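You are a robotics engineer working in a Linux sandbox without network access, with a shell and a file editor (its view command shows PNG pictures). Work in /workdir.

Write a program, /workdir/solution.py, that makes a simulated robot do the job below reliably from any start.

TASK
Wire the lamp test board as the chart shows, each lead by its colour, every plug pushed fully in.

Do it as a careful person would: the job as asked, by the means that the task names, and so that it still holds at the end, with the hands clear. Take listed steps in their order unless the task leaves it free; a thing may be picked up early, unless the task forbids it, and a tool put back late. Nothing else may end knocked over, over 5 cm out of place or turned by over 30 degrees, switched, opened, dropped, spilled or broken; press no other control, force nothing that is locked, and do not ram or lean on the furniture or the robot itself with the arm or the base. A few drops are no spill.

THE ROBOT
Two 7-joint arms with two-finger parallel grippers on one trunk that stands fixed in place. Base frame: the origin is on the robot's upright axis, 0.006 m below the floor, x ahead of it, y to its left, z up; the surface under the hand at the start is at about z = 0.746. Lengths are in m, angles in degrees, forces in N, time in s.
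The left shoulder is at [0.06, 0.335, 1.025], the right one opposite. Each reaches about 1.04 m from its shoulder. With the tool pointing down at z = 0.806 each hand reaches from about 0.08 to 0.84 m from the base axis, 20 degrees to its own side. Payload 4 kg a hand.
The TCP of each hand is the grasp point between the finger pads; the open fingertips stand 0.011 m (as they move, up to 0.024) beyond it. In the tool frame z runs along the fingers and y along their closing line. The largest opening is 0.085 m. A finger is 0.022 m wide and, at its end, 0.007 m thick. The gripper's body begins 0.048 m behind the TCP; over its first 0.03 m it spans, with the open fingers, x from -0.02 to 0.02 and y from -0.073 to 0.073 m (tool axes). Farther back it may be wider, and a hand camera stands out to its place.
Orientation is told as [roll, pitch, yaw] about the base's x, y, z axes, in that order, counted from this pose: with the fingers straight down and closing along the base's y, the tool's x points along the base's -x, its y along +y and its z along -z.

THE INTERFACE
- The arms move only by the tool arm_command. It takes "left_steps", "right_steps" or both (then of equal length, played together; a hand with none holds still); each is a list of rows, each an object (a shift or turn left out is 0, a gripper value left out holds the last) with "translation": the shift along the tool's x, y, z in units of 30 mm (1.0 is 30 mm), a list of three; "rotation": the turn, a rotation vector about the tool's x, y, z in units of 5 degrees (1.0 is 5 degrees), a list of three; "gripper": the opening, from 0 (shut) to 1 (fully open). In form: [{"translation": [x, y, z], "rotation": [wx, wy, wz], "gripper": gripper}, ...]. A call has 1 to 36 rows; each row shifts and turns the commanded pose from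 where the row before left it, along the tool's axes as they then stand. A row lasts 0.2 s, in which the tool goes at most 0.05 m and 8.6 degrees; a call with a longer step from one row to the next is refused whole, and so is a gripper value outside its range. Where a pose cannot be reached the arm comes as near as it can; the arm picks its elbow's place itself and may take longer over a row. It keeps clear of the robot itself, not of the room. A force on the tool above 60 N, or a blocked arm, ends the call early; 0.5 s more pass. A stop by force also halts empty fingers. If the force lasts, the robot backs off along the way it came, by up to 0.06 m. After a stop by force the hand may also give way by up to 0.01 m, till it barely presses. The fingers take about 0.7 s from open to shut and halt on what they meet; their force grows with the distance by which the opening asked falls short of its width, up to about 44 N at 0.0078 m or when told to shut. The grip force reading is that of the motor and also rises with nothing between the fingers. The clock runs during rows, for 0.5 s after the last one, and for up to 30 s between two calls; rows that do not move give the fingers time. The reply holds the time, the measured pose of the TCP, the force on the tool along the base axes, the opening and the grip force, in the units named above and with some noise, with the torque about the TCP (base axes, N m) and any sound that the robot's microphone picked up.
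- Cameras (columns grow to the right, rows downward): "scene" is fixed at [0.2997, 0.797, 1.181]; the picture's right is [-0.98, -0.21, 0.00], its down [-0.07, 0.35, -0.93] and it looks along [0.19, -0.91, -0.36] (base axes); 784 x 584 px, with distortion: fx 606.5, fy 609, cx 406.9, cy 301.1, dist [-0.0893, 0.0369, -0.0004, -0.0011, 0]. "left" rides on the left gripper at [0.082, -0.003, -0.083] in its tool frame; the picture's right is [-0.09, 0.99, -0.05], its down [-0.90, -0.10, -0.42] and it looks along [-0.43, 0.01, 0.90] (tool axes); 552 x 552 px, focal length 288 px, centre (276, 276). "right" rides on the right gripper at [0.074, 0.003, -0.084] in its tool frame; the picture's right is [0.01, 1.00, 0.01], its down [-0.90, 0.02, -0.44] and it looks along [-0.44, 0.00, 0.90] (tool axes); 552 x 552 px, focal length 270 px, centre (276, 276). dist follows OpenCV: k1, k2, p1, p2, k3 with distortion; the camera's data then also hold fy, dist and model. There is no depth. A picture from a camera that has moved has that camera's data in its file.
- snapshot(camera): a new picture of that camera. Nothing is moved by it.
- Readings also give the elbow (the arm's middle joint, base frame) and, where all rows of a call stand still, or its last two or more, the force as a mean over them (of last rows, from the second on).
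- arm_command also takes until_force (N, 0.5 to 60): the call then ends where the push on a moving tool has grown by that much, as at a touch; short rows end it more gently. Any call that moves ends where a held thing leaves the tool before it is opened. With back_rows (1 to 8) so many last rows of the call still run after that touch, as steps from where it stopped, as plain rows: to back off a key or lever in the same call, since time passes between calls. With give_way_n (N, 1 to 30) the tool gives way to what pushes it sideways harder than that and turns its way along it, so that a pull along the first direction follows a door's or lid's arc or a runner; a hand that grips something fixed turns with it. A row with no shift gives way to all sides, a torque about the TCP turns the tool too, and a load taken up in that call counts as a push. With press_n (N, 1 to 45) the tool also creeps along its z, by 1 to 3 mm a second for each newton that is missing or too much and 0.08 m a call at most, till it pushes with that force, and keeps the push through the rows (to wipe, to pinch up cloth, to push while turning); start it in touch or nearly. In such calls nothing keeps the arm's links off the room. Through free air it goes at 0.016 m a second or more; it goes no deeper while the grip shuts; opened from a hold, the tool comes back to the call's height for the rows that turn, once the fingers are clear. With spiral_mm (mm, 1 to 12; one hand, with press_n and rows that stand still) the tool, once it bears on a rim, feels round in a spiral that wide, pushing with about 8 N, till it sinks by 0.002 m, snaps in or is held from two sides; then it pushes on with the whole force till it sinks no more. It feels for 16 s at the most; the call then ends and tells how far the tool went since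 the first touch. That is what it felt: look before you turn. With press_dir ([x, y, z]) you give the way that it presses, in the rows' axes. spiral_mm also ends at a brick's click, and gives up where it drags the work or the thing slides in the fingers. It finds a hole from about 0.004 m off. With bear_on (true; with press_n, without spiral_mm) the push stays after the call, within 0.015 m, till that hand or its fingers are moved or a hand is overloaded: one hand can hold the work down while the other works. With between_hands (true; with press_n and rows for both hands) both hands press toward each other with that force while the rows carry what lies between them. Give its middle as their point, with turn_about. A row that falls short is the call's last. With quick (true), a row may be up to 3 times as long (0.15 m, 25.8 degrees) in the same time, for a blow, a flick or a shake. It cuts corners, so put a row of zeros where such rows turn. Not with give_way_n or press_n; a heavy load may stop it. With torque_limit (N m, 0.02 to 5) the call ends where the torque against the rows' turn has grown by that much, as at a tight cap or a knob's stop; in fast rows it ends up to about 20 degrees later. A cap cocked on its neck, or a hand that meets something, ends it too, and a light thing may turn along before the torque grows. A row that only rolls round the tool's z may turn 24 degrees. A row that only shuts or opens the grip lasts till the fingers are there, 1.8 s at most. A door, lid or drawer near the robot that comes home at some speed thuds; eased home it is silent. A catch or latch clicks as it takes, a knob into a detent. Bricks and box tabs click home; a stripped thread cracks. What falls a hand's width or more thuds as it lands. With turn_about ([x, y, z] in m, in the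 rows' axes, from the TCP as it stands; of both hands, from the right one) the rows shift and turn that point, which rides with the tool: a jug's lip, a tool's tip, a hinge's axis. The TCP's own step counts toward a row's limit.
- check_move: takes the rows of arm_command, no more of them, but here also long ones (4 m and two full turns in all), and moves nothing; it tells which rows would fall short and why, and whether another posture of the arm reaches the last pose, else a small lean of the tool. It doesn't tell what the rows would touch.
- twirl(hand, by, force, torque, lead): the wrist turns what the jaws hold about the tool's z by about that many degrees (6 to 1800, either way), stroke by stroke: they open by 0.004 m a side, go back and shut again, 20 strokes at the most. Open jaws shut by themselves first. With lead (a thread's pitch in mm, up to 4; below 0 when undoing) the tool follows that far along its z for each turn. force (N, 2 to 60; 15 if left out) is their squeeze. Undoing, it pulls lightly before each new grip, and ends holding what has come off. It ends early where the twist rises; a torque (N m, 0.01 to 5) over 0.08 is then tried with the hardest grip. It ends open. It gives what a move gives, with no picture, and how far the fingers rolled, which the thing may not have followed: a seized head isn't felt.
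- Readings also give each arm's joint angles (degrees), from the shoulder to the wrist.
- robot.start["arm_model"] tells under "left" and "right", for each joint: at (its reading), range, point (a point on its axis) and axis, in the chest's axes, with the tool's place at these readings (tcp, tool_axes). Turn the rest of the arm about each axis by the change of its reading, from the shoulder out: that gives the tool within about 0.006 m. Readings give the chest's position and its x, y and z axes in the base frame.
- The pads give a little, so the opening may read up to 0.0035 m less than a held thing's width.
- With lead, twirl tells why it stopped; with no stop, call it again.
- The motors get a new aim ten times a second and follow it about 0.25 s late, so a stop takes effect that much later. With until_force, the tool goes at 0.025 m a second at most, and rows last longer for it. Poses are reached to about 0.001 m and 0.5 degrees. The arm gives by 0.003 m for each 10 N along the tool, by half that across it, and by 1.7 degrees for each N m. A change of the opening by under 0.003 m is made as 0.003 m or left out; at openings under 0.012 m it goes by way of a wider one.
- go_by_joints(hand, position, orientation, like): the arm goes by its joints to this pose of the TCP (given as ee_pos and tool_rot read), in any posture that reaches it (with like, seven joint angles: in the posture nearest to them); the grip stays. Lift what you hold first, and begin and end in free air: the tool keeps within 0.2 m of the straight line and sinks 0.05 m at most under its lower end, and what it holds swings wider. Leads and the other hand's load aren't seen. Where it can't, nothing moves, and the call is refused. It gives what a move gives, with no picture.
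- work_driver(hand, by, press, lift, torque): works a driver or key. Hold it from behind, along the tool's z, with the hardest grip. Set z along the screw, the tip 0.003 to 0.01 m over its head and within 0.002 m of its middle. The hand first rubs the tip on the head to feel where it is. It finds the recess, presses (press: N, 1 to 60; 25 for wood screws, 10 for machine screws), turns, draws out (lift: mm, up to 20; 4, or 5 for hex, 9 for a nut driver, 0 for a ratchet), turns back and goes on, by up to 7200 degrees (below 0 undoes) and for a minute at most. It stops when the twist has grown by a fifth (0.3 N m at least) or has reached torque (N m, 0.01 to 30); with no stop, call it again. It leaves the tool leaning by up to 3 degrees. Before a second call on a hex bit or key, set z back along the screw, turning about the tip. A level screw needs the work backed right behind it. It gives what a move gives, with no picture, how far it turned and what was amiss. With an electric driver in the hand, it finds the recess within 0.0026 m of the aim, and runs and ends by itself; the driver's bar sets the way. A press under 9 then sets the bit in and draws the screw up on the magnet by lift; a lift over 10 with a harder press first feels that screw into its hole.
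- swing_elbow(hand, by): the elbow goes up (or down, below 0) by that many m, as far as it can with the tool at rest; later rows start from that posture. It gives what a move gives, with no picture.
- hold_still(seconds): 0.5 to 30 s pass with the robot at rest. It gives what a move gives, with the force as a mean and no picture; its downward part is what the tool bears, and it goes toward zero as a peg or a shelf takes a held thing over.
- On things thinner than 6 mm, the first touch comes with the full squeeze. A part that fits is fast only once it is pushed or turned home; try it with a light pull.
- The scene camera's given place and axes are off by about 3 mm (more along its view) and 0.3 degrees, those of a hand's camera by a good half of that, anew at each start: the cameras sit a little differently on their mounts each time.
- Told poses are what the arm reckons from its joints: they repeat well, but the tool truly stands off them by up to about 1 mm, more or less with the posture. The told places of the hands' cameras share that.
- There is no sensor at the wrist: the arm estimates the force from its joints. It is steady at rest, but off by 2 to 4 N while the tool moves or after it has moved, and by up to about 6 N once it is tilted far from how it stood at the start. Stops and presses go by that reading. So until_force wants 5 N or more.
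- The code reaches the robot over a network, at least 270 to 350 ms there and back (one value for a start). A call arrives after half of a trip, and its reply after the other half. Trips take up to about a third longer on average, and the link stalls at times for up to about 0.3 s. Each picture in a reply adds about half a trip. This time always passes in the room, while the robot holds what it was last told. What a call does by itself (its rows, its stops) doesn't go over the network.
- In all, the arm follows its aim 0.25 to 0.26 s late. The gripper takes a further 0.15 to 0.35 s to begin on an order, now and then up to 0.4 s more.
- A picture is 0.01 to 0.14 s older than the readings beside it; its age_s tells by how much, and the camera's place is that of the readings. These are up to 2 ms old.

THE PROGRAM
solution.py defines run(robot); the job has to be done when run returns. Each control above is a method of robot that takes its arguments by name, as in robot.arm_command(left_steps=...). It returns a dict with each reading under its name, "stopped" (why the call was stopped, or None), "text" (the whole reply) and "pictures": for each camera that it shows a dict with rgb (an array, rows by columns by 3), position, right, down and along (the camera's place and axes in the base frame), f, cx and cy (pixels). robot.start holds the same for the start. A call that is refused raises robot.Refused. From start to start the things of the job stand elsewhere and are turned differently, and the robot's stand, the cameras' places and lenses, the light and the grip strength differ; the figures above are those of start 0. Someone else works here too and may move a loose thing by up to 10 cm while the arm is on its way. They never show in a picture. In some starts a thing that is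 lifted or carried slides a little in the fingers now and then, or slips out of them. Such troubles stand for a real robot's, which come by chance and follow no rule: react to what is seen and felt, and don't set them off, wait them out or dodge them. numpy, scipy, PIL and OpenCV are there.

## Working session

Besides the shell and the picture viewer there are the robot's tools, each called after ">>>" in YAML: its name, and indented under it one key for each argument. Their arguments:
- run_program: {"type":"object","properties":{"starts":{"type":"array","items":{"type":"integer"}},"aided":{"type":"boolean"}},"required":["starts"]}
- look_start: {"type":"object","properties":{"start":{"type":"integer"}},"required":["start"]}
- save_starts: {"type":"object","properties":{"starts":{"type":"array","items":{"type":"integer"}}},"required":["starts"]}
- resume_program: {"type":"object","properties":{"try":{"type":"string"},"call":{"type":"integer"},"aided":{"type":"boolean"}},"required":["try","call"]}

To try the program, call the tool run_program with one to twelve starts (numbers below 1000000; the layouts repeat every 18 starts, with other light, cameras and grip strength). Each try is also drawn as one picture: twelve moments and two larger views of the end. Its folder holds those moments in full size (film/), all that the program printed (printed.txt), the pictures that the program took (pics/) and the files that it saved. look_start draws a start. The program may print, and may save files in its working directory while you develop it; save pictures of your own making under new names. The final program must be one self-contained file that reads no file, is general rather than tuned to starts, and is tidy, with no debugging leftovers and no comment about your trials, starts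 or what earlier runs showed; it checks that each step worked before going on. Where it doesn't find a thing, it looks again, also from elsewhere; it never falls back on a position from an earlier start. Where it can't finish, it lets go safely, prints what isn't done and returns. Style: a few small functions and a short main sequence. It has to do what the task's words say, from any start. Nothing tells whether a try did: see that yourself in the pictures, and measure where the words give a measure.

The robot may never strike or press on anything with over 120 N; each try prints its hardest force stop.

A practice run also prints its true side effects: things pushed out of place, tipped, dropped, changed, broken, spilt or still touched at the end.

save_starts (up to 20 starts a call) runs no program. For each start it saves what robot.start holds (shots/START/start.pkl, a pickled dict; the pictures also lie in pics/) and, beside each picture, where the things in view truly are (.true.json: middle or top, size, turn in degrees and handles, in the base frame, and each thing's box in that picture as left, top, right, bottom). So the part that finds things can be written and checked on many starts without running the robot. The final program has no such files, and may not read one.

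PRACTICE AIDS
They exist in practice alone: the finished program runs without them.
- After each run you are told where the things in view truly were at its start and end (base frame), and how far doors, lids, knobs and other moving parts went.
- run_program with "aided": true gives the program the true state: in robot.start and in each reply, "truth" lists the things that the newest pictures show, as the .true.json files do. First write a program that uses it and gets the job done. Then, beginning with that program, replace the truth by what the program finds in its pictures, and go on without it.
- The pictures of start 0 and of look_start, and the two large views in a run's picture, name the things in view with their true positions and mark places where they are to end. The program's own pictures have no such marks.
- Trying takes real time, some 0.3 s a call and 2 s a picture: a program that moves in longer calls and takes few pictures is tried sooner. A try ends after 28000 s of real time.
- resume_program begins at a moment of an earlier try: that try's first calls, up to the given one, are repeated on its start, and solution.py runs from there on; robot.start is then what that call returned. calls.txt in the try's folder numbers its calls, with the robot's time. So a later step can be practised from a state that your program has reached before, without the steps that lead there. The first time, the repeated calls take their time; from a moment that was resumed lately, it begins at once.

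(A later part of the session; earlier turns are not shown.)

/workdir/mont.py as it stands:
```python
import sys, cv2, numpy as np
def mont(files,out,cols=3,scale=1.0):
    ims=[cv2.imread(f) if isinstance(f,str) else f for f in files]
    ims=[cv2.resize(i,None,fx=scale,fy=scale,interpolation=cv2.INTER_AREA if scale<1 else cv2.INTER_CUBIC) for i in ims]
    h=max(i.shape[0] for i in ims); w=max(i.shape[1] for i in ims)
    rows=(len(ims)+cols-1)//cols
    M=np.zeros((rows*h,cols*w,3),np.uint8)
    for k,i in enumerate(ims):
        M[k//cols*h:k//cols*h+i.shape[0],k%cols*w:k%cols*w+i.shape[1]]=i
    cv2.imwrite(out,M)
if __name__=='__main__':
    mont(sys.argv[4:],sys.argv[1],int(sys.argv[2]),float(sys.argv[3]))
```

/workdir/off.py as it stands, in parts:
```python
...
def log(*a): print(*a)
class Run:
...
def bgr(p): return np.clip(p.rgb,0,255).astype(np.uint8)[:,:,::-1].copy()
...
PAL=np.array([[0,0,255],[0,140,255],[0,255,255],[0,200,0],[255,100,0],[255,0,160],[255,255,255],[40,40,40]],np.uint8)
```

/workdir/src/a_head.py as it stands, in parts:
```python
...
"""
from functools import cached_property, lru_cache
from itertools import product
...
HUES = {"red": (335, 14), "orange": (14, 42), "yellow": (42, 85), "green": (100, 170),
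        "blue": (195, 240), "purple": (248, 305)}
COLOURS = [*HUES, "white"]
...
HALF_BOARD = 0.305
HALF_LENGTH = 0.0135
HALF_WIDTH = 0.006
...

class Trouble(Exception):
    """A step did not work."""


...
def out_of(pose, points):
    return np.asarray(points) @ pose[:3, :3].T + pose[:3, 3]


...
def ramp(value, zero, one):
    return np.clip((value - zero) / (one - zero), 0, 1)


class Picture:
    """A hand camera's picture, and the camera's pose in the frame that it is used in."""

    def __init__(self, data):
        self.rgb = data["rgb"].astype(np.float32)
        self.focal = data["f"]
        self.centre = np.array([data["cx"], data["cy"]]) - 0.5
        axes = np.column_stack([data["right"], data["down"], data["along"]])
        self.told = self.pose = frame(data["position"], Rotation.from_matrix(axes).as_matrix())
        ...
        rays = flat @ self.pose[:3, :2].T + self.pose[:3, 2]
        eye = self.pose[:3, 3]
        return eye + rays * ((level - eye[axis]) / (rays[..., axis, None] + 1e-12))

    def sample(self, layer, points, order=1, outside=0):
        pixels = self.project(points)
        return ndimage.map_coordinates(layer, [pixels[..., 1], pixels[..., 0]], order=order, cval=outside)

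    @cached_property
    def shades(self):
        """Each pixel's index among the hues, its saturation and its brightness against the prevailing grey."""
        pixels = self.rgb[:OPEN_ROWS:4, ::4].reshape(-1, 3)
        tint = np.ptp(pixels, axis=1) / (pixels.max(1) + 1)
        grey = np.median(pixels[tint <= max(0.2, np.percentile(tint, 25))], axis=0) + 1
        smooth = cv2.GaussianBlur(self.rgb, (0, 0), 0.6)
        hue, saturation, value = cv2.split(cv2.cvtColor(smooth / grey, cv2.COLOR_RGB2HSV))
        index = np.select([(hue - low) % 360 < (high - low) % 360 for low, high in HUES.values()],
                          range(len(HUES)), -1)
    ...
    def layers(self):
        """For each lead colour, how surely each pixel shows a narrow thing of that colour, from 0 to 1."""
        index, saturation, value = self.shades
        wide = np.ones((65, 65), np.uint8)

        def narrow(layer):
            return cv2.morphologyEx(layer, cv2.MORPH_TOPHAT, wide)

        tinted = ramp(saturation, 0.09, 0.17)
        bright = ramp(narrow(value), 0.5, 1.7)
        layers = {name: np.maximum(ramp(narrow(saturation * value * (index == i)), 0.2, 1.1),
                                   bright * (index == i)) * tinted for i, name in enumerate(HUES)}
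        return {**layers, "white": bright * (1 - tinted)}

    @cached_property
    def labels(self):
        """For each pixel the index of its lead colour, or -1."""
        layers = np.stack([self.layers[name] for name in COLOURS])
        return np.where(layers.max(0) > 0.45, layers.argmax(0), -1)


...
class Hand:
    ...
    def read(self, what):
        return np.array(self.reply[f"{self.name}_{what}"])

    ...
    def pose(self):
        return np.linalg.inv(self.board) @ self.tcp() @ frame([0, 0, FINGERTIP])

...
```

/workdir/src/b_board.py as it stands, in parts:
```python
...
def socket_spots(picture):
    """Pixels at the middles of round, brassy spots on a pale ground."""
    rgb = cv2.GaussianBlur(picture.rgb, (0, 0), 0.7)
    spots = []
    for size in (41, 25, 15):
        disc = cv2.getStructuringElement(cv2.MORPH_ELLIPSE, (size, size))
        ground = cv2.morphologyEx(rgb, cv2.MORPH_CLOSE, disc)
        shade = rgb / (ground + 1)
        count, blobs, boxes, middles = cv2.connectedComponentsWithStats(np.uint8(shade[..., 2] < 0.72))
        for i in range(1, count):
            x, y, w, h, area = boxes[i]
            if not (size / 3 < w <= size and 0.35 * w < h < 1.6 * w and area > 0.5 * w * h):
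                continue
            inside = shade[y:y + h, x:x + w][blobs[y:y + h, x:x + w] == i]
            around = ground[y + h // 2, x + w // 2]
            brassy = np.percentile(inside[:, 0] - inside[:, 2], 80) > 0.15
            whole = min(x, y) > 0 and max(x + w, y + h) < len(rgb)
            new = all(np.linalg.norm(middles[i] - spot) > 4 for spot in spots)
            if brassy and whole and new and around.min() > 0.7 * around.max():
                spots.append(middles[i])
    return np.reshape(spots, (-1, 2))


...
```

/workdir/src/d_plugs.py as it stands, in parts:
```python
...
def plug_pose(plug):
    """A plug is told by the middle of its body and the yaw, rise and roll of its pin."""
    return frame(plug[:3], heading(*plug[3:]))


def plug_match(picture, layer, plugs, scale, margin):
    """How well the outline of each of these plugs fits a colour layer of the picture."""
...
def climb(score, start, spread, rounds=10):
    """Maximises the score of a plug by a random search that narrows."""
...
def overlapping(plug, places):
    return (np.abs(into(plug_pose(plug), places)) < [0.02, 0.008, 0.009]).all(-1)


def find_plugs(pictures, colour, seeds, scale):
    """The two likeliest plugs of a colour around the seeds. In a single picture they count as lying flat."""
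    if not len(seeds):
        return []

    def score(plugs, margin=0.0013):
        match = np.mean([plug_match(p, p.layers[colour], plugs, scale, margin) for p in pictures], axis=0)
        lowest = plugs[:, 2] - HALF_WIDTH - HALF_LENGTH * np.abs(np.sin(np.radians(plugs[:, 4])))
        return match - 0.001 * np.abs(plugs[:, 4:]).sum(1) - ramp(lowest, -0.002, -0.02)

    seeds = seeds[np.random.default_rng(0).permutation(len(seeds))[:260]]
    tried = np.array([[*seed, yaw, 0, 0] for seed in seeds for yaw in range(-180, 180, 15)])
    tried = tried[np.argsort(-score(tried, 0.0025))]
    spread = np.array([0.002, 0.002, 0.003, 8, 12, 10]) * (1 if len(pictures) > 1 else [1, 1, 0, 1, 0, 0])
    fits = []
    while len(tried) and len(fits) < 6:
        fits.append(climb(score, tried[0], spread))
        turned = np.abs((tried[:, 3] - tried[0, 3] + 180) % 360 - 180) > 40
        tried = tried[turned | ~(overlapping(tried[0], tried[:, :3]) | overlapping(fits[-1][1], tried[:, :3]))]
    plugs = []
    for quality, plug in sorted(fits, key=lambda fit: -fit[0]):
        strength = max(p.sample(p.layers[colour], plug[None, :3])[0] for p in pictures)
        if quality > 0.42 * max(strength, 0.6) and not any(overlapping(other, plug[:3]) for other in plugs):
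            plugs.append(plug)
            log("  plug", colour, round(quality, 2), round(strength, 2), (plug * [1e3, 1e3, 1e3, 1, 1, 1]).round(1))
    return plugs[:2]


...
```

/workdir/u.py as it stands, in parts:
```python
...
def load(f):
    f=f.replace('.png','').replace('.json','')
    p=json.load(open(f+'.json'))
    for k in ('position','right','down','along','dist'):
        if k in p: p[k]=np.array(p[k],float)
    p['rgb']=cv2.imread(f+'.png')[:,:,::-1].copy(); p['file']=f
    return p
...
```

```bash
cd /workdir && cut -c1-200 runs/003_start0/printed.txt | grep -v '^snap' | tail -22; tail -32 runs/006_start0/solution.py
```

```text
raw {'translation': [0, 0.01, 0]} 1 {} -> [0.5193, 0.2213, 0.8003] [0.0, -12.0, 0.1] [0.3, -2.0, -1.4] 0.0248 0.0 None 7.8 []
raw {'translation': [0, 0.01, 0]} 1 {} -> [0.5193, 0.2212, 0.8004] [0.0, -12.0, 0.1] [0.3, -2.0, -1.4] 0.0248 0.0 None 8.9 []
raw {'translation': [0, 0.01, 0]} 1 {} -> [0.5193, 0.2212, 0.8004] [0.0, -12.0, 0.1] [0.3, -2.0, -1.4] 0.0248 0.0 None 10.0 []
raw {'translation': [0, -0.01, 0]} 1 {} -> [0.5193, 0.2212, 0.8004] [0.0, -12.0, 0.1] [0.3, -2.0, -1.4] 0.0248 0.0 None 11.1 []
raw {'translation': [0, -0.01, 0]} 1 {} -> [0.5193, 0.2212, 0.8004] [0.0, -12.0, 0.1] [0.3, -2.0, -1.4] 0.0248 0.1 None 12.1 []
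raw {'translation': [0, -0.01, 0]} 1 {} -> [0.5193, 0.2212, 0.8004] [0.0, -12.0, 0.1] [0.4, -2.0, -1.3] 0.0248 0.0 None 13.2 []
raw {'translation': [0, -0.01, 0]} 1 {} -> [0.5196, 0.2205, 0.7998] [0.0, -12.0, 0.1] [1.4, -0.4, -0.8] 0.0248 0.1 None 14.2 []
raw {'translation': [0, -0.01, 0]} 1 {} -> [0.5196, 0.2205, 0.7996] [0.0, -12.0, 0.1] [1.2, -0.7, 0.2] 0.0248 0.0 None 15.3 []
move left [0.52  0.22  0.755] -> [0.5196, 0.2203, 0.7714] [0.0, -12.0, 0.1] [-1.4, -2.2, 0.9] 0.0248 stopped in row 12 (left hand): the force on the tool changed by as much as was asked; the commanded
raw {} 3 {} -> [0.5197, 0.2204, 0.7714] [0.0, -12.0, 0.1] [-1.3, -2.2, 0.6] 0.0248 0.0 None 20.1 []
raw {} 3 {} -> [0.5197, 0.2203, 0.7714] [0.0, -12.0, 0.1] [-1.3, -2.2, 0.6] 0.0248 0.0 None 21.5 []
raw {'translation': [0, 0, -0.02]} 3 {} -> [0.5197, 0.2203, 0.7714] [0.0, -12.0, 0.1] [-1.3, -2.1, 0.6] 0.0248 0.1 None 23.5 []
raw {'translation': [0, 0, -0.02]} 3 {} -> [0.5197, 0.2205, 0.7726] [0.0, -12.0, 0.1] [-1.0, -3.1, -0.3] 0.0248 0.1 None 25.0 []
raw {'translation': [0, 0, -0.02]} 3 {} -> [0.5197, 0.2204, 0.7736] [0.0, -12.0, 0.1] [-0.1, -1.9, 1.1] 0.0248 0.0 None 26.5 []
raw {'translation': [0, 0, -0.02]} 3 {} -> [0.5197, 0.2204, 0.7735] [0.0, -12.0, 0.1] [-0.1, -1.9, 1.1] 0.0248 0.1 None 27.9 []
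move left [0.52 0.22 0.81] -> [0.52, 0.2209, 0.8108] [0.0, -12.1, 0.1] [1.1, -2.3, 0.5] 0.0248 None [] 29.0 0.6
move left [0.4742 0.2935 0.803 ] -> [0.4736, 0.2925, 0.8024] [-0.2, -12.1, -30.0] [0.6, -2.9, 1.0] 0.0248 None [] 30.9 1.1
move left [0.4742 0.2935 0.773 ] -> [0.4744, 0.2935, 0.7732] [0.2, -11.7, -30.1] [0.5, -1.9, -0.1] 0.0248 None [] 32.9 1.0
raw {'gripper': 0} 1 {} -> [0.4743, 0.2936, 0.7731] [0.3, -11.8, -30.1] [0.6, -1.8, -0.4] 0.012 43.7 None 35.1 []
move left [0.4742 0.2935 0.813 ] -> [0.4746, 0.293, 0.8135] [-0.1, -12.1, -30.0] [0.4, -2.4, 0.9] 0.0115 None [] 37.3 2.7
move left [0.5393 0.1116 0.8025] -> [0.5391, 0.1122, 0.8014] [0.0, -11.8, -1.7] [-0.9, -2.0, -0.3] 0.0115 None [] 41.2 6.5
move right [ 0.53 -0.04  0.86] -> [0.5105, -0.0684, 0.8998] [3.8, -30.8, 76.0] [-2.9, -0.1, 1.3] 0.0851 None [] 46.6 6.5
            if g is not None: row['gripper']=g/0.085
            rows.append(row)
        t=time.time()
        s.last=s.r.arm_command(**{h+'_steps':rows},**kw)
        l=s.last
        print('move',h,np.round(p,4),'->',l[h+'_ee_pos'],l[h+'_tool_rot'],l[h+'_ft_force'],l[h+'_gripper_width'],l['stopped'],list(l['pictures']),l['time_s'],round(time.time()-t,1))
        return l
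    def snap(s,c):
        t=time.time()
        r=s.r.snapshot(camera=c); print('snap',c,list(r.keys()),round(time.time()-t,1)); return r
def run(robot):
    a=A(robot)
    def raw(rows,tag='',**kw):
        a.last=l=robot.arm_command(left_steps=rows,**kw)
        if tag: print(tag,l['left_ee_pos'],l['left_tool_rot'],l['left_ft_force'],l['left_gripper_width'],(l['stopped'] or '')[:18],[x for x in l['text'].split('\n') if x.startswith('heard')])
        return l
    a.move('right',[0.45,-0.25,1.0],rot(0,0,0))
    R=rot(0,-12,-1.6);n=np.array([0.9996,-0.0279,0])
    def rel(d,k=1,tag='',**kw): return raw([{'translation':(R.T@np.array(d)/k/0.03).tolist()}]*k+[{}],tag,**kw)
    rel(n*0.008+[0,0.0012,0.0022])
    for dy,dz in [(0,0),(1.5,0),(2.5,0),(3.5,0),(-1.5,0),(-2.5,0),(-3.5,0),(0,1.5),(0,2.5),(0,3.5),(0,-1.5),(0,-2.5),(0,-3.5)]:
        o=np.array([0,dy,dz])/1000
        l=rel(o); p=l['left_ee_pos']
        rel(n*0.014,7,f'{dy,dz} {p}')
        rel(-n*0.018,4)
        rel(n*0.004-o)
    rel(-n*0.05,3)
    for i in range(5):
        rel([0,0,0.05],4); a.snap('scene')
    rel([0,0,-0.1],8); a.snap('scene')
    rel([0,0,-0.08],8); a.snap('scene')
    rel([0,0,-0.07],8); a.snap('scene');a.snap('left')
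```

```bash
cd /workdir && cut -c1-160 runs/006_start0/printed.txt | grep -v '^snap' | head -15; python3 - <<'E'
s=open('src/a_head.py').read()
a=s.index('        tinted = ramp(saturation'); b=s.index('    @cached_property\n    def labels')
s=s[:a]+'''        tinted = ramp(saturation, 0.09, 0.17)
        bright = ramp(narrow(value), 0.5, 1.7)
        glare = self.rgb.max(2) > 235
        layers, free = {}, 1.0
        for i, name in enumerate(HUES):
            layer = np.maximum(ramp(narrow(saturation * value * (index == i)), 0.2, 1.1), bright * (index == i))
            layer = layer * tinted * free
            washed_out = glare * ramp(cv2.morphologyEx(layer, cv2.MORPH_CLOSE, disc(13)) - layer, 0.5, 0.8)
            layers[name], free = np.maximum(layer, washed_out * free), free * (1 - washed_out)
        return {**layers, "white": bright * (1 - tinted) * free}

'''+s[b:]
s=s.replace('''class Picture:''','''def disc(size):
    return cv2.getStructuringElement(cv2.MORPH_ELLIPSE, (size, size))


class Picture:''')
open('src/a_head.py','w').write(s)
s=open('src/b_board.py').read()
s=s.replace('''        disc = cv2.getStructuringElement(cv2.MORPH_ELLIPSE, (size, size))
        ground = cv2.morphologyEx(rgb, cv2.MORPH_CLOSE, disc)
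''','''        ground = cv2.morphologyEx(rgb, cv2.MORPH_CLOSE, disc(size))
''')
open('src/b_board.py','w').write(s)

s=open('src/d_plugs.py').read()
a=s.index('def find_plugs')
s=s[:a]+'''def plug_scorer(pictures, colour, scale, margin=0.0013):
    """Rates plugs by their outlines in the pictures, and a little by how flat they lie on the mat."""
    def score(plugs):
        match = np.mean([plug_match(p, p.layers[colour], plugs, scale, margin) for p in pictures], axis=0)
        lowest = plugs[:, 2] - HALF_WIDTH - HALF_LENGTH * np.abs(np.sin(np.radians(plugs[:, 4])))
        return match - 0.001 * np.abs(plugs[:, 4:]).sum(1) - ramp(lowest, -0.003, -0.02)
    return score


def best_two(fits):
    plugs = []
    for quality, plug in sorted(fits, key=lambda fit: -fit[0]):
        if quality > 0.5 and not any(overlapping(other, plug[:3]) for other in plugs):
            plugs.append(plug)
            log("  plug", round(quality, 2), (plug * [1e3, 1e3, 1e3, 1, 1, 1]).round(1))
    return plugs[:2]


def fit_plugs(pictures, colour, seeds, scale):
    """Likely plugs around the seeds, with their scores. In a single picture they count as lying flat."""
    if not len(seeds):
        return []
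    seeds = np.random.default_rng(0).permutation(seeds)[:260]
    tried = np.array([[*seed, yaw, 0, 0] for seed in seeds for yaw in range(-180, 180, 15)])
    tried = tried[np.argsort(-plug_scorer(pictures, colour, scale, 0.0025)(tried))]
    spread = np.array([0.002, 0.002, 0.003, 8, 12, 10]) * (1 if len(pictures) > 1 else [1, 1, 0, 1, 0, 0])
    fits = []
    while len(tried) and len(fits) < 6:
        fits.append(climb(plug_scorer(pictures, colour, scale), tried[0], spread))
        turned = np.abs(wrapped(tried[:, 3] - tried[0, 3])) > 40
        tried = tried[turned | ~(overlapping(tried[0], tried[:, :3]) | overlapping(fits[-1][1], tried[:, :3]))]
    return fits


def carve(pictures, points):
    """The lead colour's index at each point, or -1. Near the mat, one picture may show it hidden."""
    labels = np.sort([p.sample(p.labels, points, order=0, outside=-1) for p in pictures], axis=0)
    middle = labels[len(labels) // 2]
    agreeing = (labels == middle).sum(0) + (points[..., 2] < 0.013)
    on_board = (points[..., 0] > -0.005) & (np.abs(points[..., 1]) < HALF_BOARD)
    return np.where((labels[0] >= 0) & (agreeing >= len(pictures)) & ~on_board, middle, -1)


def thick(mask):
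    """Those cells of a grid where the mask is wider than a cord."""
    return ndimage.binary_erosion(mask, np.ones((4, 4, 1)))


def lead_cells(mask):
    """Those cells of a flat grid that hang together with a good length of cord."""
    def opened(size):
        return cv2.morphologyEx(np.uint8(mask), cv2.MORPH_OPEN, disc(size))

    slim = mask[..., 0] & (cv2.dilate(opened(17), disc(11)) == 0)
    cord = slim & (opened(2) > cv2.dilate(opened(5), disc(5)))
    groups, count = ndimage.label(cv2.dilate(np.uint8(slim), disc(11)))
    lengths = np.bincount(groups[cord], minlength=count + 1)
    return (slim & (lengths > max(40, 0.3 * lengths.max()))[groups])[..., None]


def map_leads(pictures, colours, scale):
    """For each colour the cells of the mat that its lead covers, and its plugs."""
    nearest = np.argmin([np.abs(MAT[..., 1] - picture.pose[1, 3]) for picture in pictures], axis=0)
    labels = np.choose(nearest, [carve([picture], MAT) for picture in pictures])
    leads = {}
    for colour in colours:
        cells = lead_cells(labels == COLOURS.index(colour))
        fits = [fit for i, picture in enumerate(pictures)
                for fit in fit_plugs([picture], colour, MAT[thick(cells) & (nearest == i)], scale)]
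        log("lead", colour, cells.sum())
        leads[colour] = Lead(cells, best_two(fits))
    return leads


def lies_on(upper, lower):
    """Whether the upper lead's cells join pieces of the lower one."""
    pieces, _ = ndimage.label(lower.cells, np.ones((3, 3, 3)))
    large = lower.cells & (np.bincount(pieces.ravel()) > 15)[pieces]
    joined, _ = ndimage.label(lower.cells | ndimage.binary_dilation(upper.cells, iterations=2), np.ones((3, 3, 3)))
    return len(set(joined[large])) < len(set(pieces[large]))


'''
open('src/d_plugs.py','w').write(s)
s=open('src/a_head.py').read()
s=s.replace('from functools','from collections import namedtuple\nfrom functools')
s=s.replace('''

class Trouble(Exception):''','''
# The cells in which the leads on the mat are mapped.
MAT = np.mgrid[-0.3:0.08:0.002, -0.62:0.62:0.002, 0.006:0.007].transpose(1, 2, 3, 0)

Lead = namedtuple("Lead", "cells plugs")


class Trouble(Exception):''')
s=s.replace('''def disc(size)''','''def wrapped(angle):
    return (angle + 180) % 360 - 180


def disc(size)''')
open('src/a_head.py','w').write(s)
E
cat > t1.py <<'E'
from off import *
import off,time
ims=[]
off.log=lambda *a: print(*a[:3],end=' | ') if a[0]=='lead' else print(a[1],a[2][[0,1,3]].round(),end=' ')
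for s in (19,22,23,27,32,35):
    r=Run(f'008_start{s}')
    P=[r[i] for i,m in enumerate(r.meta) if 0.2<m['tip'][2,3]<0.25 and i>1]
    t=time.time();L=map_leads(P,COLOURS,r.scale);print('\n',time.time()-t,[(a,b) for a in L for b in L if a!=b and lies_on(L[a],L[b])])
    im=np.full(MAT.shape[:2]+(3,),40,np.uint8)
    for c,l in L.items(): im[l.cells[...,0]]=PAL[COLOURS.index(c)]
    im=cv2.resize(im,None,fx=1.5,fy=1.5,interpolation=cv2.INTER_NEAREST)
    for c,l in L.items():
        for p in l.plugs:
            a,b=[tuple((((out_of(plug_pose(p),[d,0,0])-MAT[0,0,0])/0.002+0.5)*1.5)[[1,0]].astype(int).tolist()) for d in (0,0.04)]
            cv2.line(im,a,b,(255,255,0),1)
    ims.append(im[::-1,::-1])
mont(ims,'v/a.png',2,1)
E
python3 t1.py
```

```text
move right [ 0.45 -0.25  1.  ] -> [0.4496, -0.2504, 1.0003] [0.2, 0.1, -0.2] [0.0, -0.9, 2.0] 0.0851 None [] 50.0 3.8
(0, 0) [0.5469, 0.113, 0.8043] [0.5574, 0.1128, 0.8046] [0.0, -11.5, -1.8] [-7.4, -2.0, 2.2] 0.0115  []
(1.5, 0) [0.5481, 0.1147, 0.8043] [0.5575, 0.1133, 0.8046] [-0.1, -11.5, -1.9] [-9.4, -2.0, 3.2] 0.0115  []
(2.5, 0) [0.5476, 0.1151, 0.8047] [0.5574, 0.1135, 0.8046] [-0.2, -11.5, -2.0] [-9.5, -2.9, 2.3] 0.0115  []
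(3.5, 0) [0.5484, 0.1162, 0.8044] [0.5541, 0.116, 0.8039] [0.1, -10.9, -1.9] [-15.7, 1.5, 2.1] 0.012  []
(-1.5, 0) [0.5484, 0.1118, 0.8045] [0.5585, 0.1126, 0.8045] [0.2, -11.4, -1.6] [-8.9, 2.0, 4.4] 0.012  []
(-2.5, 0) [0.5486, 0.1101, 0.8045] [0.554, 0.1099, 0.8043] [0.1, -10.9, -2.0] [-15.5, 0.0, 4.6] 0.012  []
(-3.5, 0) [0.5497, 0.11, 0.8045] [0.5541, 0.1089, 0.8039] [0.1, -10.8, -1.9] [-16.0, 0.6, 3.2] 0.012  []
(0, 1.5) [0.5492, 0.1132, 0.806] [0.5593, 0.1127, 0.8046] [0.0, -11.2, -1.8] [-8.2, -0.8, 1.2] 0.012  []
(0, 2.5) [0.5499, 0.1134, 0.8072] [0.5587, 0.113, 0.805] [0.0, -11.0, -1.8] [-9.8, -0.7, 0.0] 0.012  []
(0, 3.5) [0.55, 0.1132, 0.8084] [0.5584, 0.113, 0.8051] [0.0, -10.9, -1.8] [-10.4, -0.4, -2.0] 0.012  []
(0, -1.5) [0.5499, 0.1133, 0.8027] [0.5548, 0.1128, 0.8038] [0.1, -10.8, -1.8] [-18.2, 0.5, 6.3] 0.012  []
(0, -2.5) [0.5503, 0.1127, 0.8021] [0.5543, 0.113, 0.8014] [0.1, -10.6, -1.9] [-20.3, -0.2, 3.2] 0.012  []
(0, -3.5) [0.5507, 0.1128, 0.8011] [0.5545, 0.1125, 0.8009] [0.1, -10.6, -1.9] [-18.7, -0.8, 5.0] 0.012  []
lead red 591 | 1.28 [-141.  262.  -20.] 1.16 [-82. 382.   2.] lead orange 704 | 0.92 [ -97. -180.   30.] 0.86 [ -74. -220.   28.] lead yellow 790 | 0.9 [-95.  62.  34.] 0.84 [-58.  -8.  16.] 0.56 [-181.  -51. -168.] lead green 516 | 1.28 [-197.  174.  -58.] 1.18 [-104.  229.  -13.] lead blue 717 | 1.07 [ -97. -310.  -24.] 0.96 [ -37. -261.    2.] lead purple 627 | 1.03 [-101. -113.   -2.] 1.01 [ -77. -105.  -19.] lead white 519 | 1.31 [-136.  110.  -23.] 1.28 [-138.   92.   -4.] 
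 2.045048475265503 [('green', 'red'), ('blue', 'orange')]
lead red 710 | 0.96 [ -6. 342. -31.] 0.92 [ 26. 401. -23.] lead orange 410 | 1.32 [-178. -170.   42.] 1.24 [-152. -219.   40.] lead yellow 499 | 1.24 [-105.   22.    5.] 1.18 [-101.  -23.    5.] lead green 607 | 1.11 [-88. 218. -32.] 1.1 [-83. 244. -46.] lead blue 597 | 1.0 [ -96. -287.   35.] 0.99 [ -58. -354.   17.] lead purple 528 | 0.89 [-43. -25.  25.] 0.87 [-32. -66.  22.] lead white 864 | 1.31 [-169.  111.   -2.] 
 2.1154673099517822 []
lead red 634 | 1.07 [-65. 268.  13.] 1.06 [-55. 234.   0.] lead orange 644 | 1.03 [-105. -306.  -24.] 1.0 [ -59. -239.   -7.] lead yellow 694 | 0.77 [-53. -36.  15.] 0.76 [-58. -53.   7.] 0.56 [-84. -53.  45.] lead green 541 | 1.04 [-129.  185.   -4.] 0.98 [-88. 124.  13.] lead blue 653 | 1.02 [-114. -413.  -14.] 0.99 [ -90. -330.   12.] lead purple 535 | 1.02 [-171. -200.  -47.] 1.0 [-107. -191.  -29.] lead white 622 | 1.24 [-150.   50.   42.] 1.24 [-109.   19.   28.] 0.54 [-236.  592. -191.] 
 1.7800986766815186 [('yellow', 'purple')]
lead red 618 | 1.13 [-112.  245.    3.] 1.12 [-141.  310.    0.] lead orange 1190 | 1.07 [-128. -212.  -34.] 1.05 [-102. -173.  -34.] lead yellow 669 | 1.0 [-103.  -18.  -35.] 0.96 [-77.  20. -34.] lead green 551 | 0.93 [-110.  157.   -5.] 0.9 [-95. 179. -12.] lead blue 515 | 0.95 [-148. -325.   82.] 0.84 [ -38. -380.   21.] lead purple 427 | 0.96 [-158.  -66.  -23.] 0.88 [-173. -107.  -25.] lead white 569 | 1.23 [-129.   65.   -6.] 1.21 [-112.   91.  -15.] 
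 2.0841097831726074 []
lead red 631 | 1.06 [-85. 294.   6.] 1.06 [-57. 351.  -8.] lead orange 781 | 1.33 [-194. -199.  -52.] 0.72 [-164. -150.  -56.] lead yellow 501 | 1.01 [-144.  -10.   28.] 0.98 [-107.    7.    4.] lead green 488 | 0.84 [-56. 263.  12.] 0.79 [-44. 218. -18.] lead blue 605 | 1.08 [ -78. -342.   53.] 1.05 [ -59. -374.   39.] lead purple 510 | 0.77 [-18. -68. -51.] 0.72 [ -61. -139.    2.] lead white 499 | 0.99 [-61. 137.  31.] 0.97 [-91. 139.   9.] 
 1.9977383613586426 []
lead red 1305 | 1.2 [-191.  195.    6.] 1.19 [-216.  115.  -31.] lead orange 1066 | 1.17 [ -63. -297.    4.] 1.15 [ -70. -318.   16.] lead yellow 529 | 1.24 [-120.  -86.  -14.] 1.2 [-117. -109.    4.] lead green 413 | 0.91 [-163.   70.    6.] 0.9 [-152.   92.   -8.] lead blue 458 | 0.7 [  32. -399.   66.] lead purple 503 | 0.87 [ -45. -171.    8.] 0.83 [ -46. -146.   -6.] lead white 533 | 1.3 [-66. -54. -29.] 1.19 [-51.  47.  -2.] 
 2.381452798843384 []
```

View /workdir/v/a.png

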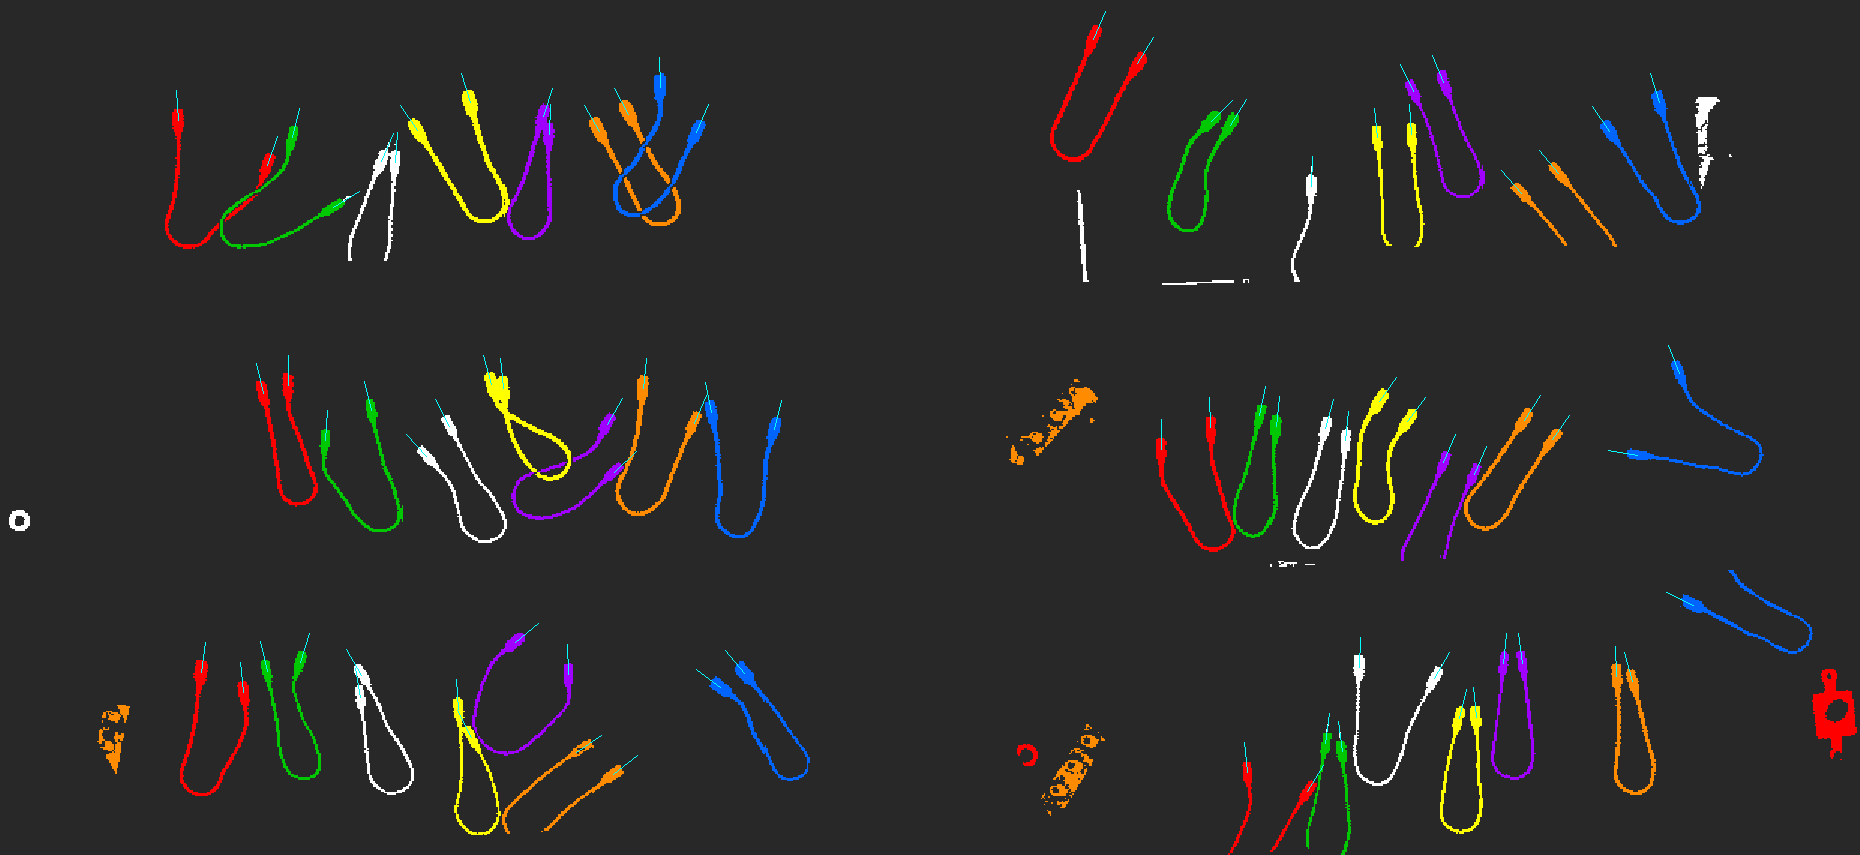

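```bash
cd /workdir && ls runs/003_start0/pics/*left.png runs/005_start0/pics/*left.png runs/006_start0/pics/*left.png | tr '\n' ' '; cat > t1.py <<'E'
from off import *
f=sorted(glob.glob('runs/003_start0/pics/*left.png'))[-3:]+sorted(glob.glob('runs/005_start0/pics/*left.png'))[-3:]
P=[Picture(u.load(x)) for x in f]
mont([bgr(p)[120:420,130:430] for p in P]+[PAL[p.labels][120:420,130:430] for p in P],'v/a.png',6,1.1)
E
python3 t1.py
```

```text
runs/003_start0/pics/000_left.png runs/003_start0/pics/020_left.png runs/003_start0/pics/029_left.png runs/003_start0/pics/031_left.png runs/003_start0/pics/033_left.png runs/003_start0/pics/036_left.png runs/003_start0/pics/039_left.png runs/005_start0/pics/046_left.png runs/005_start0/pics/052_left.png runs/005_start0/pics/058_left.png runs/005_start0/pics/065_left.png runs/005_start0/pics/073_left.png runs/005_start0/pics/077_left.png runs/006_start0/pics/129_left.png 
```

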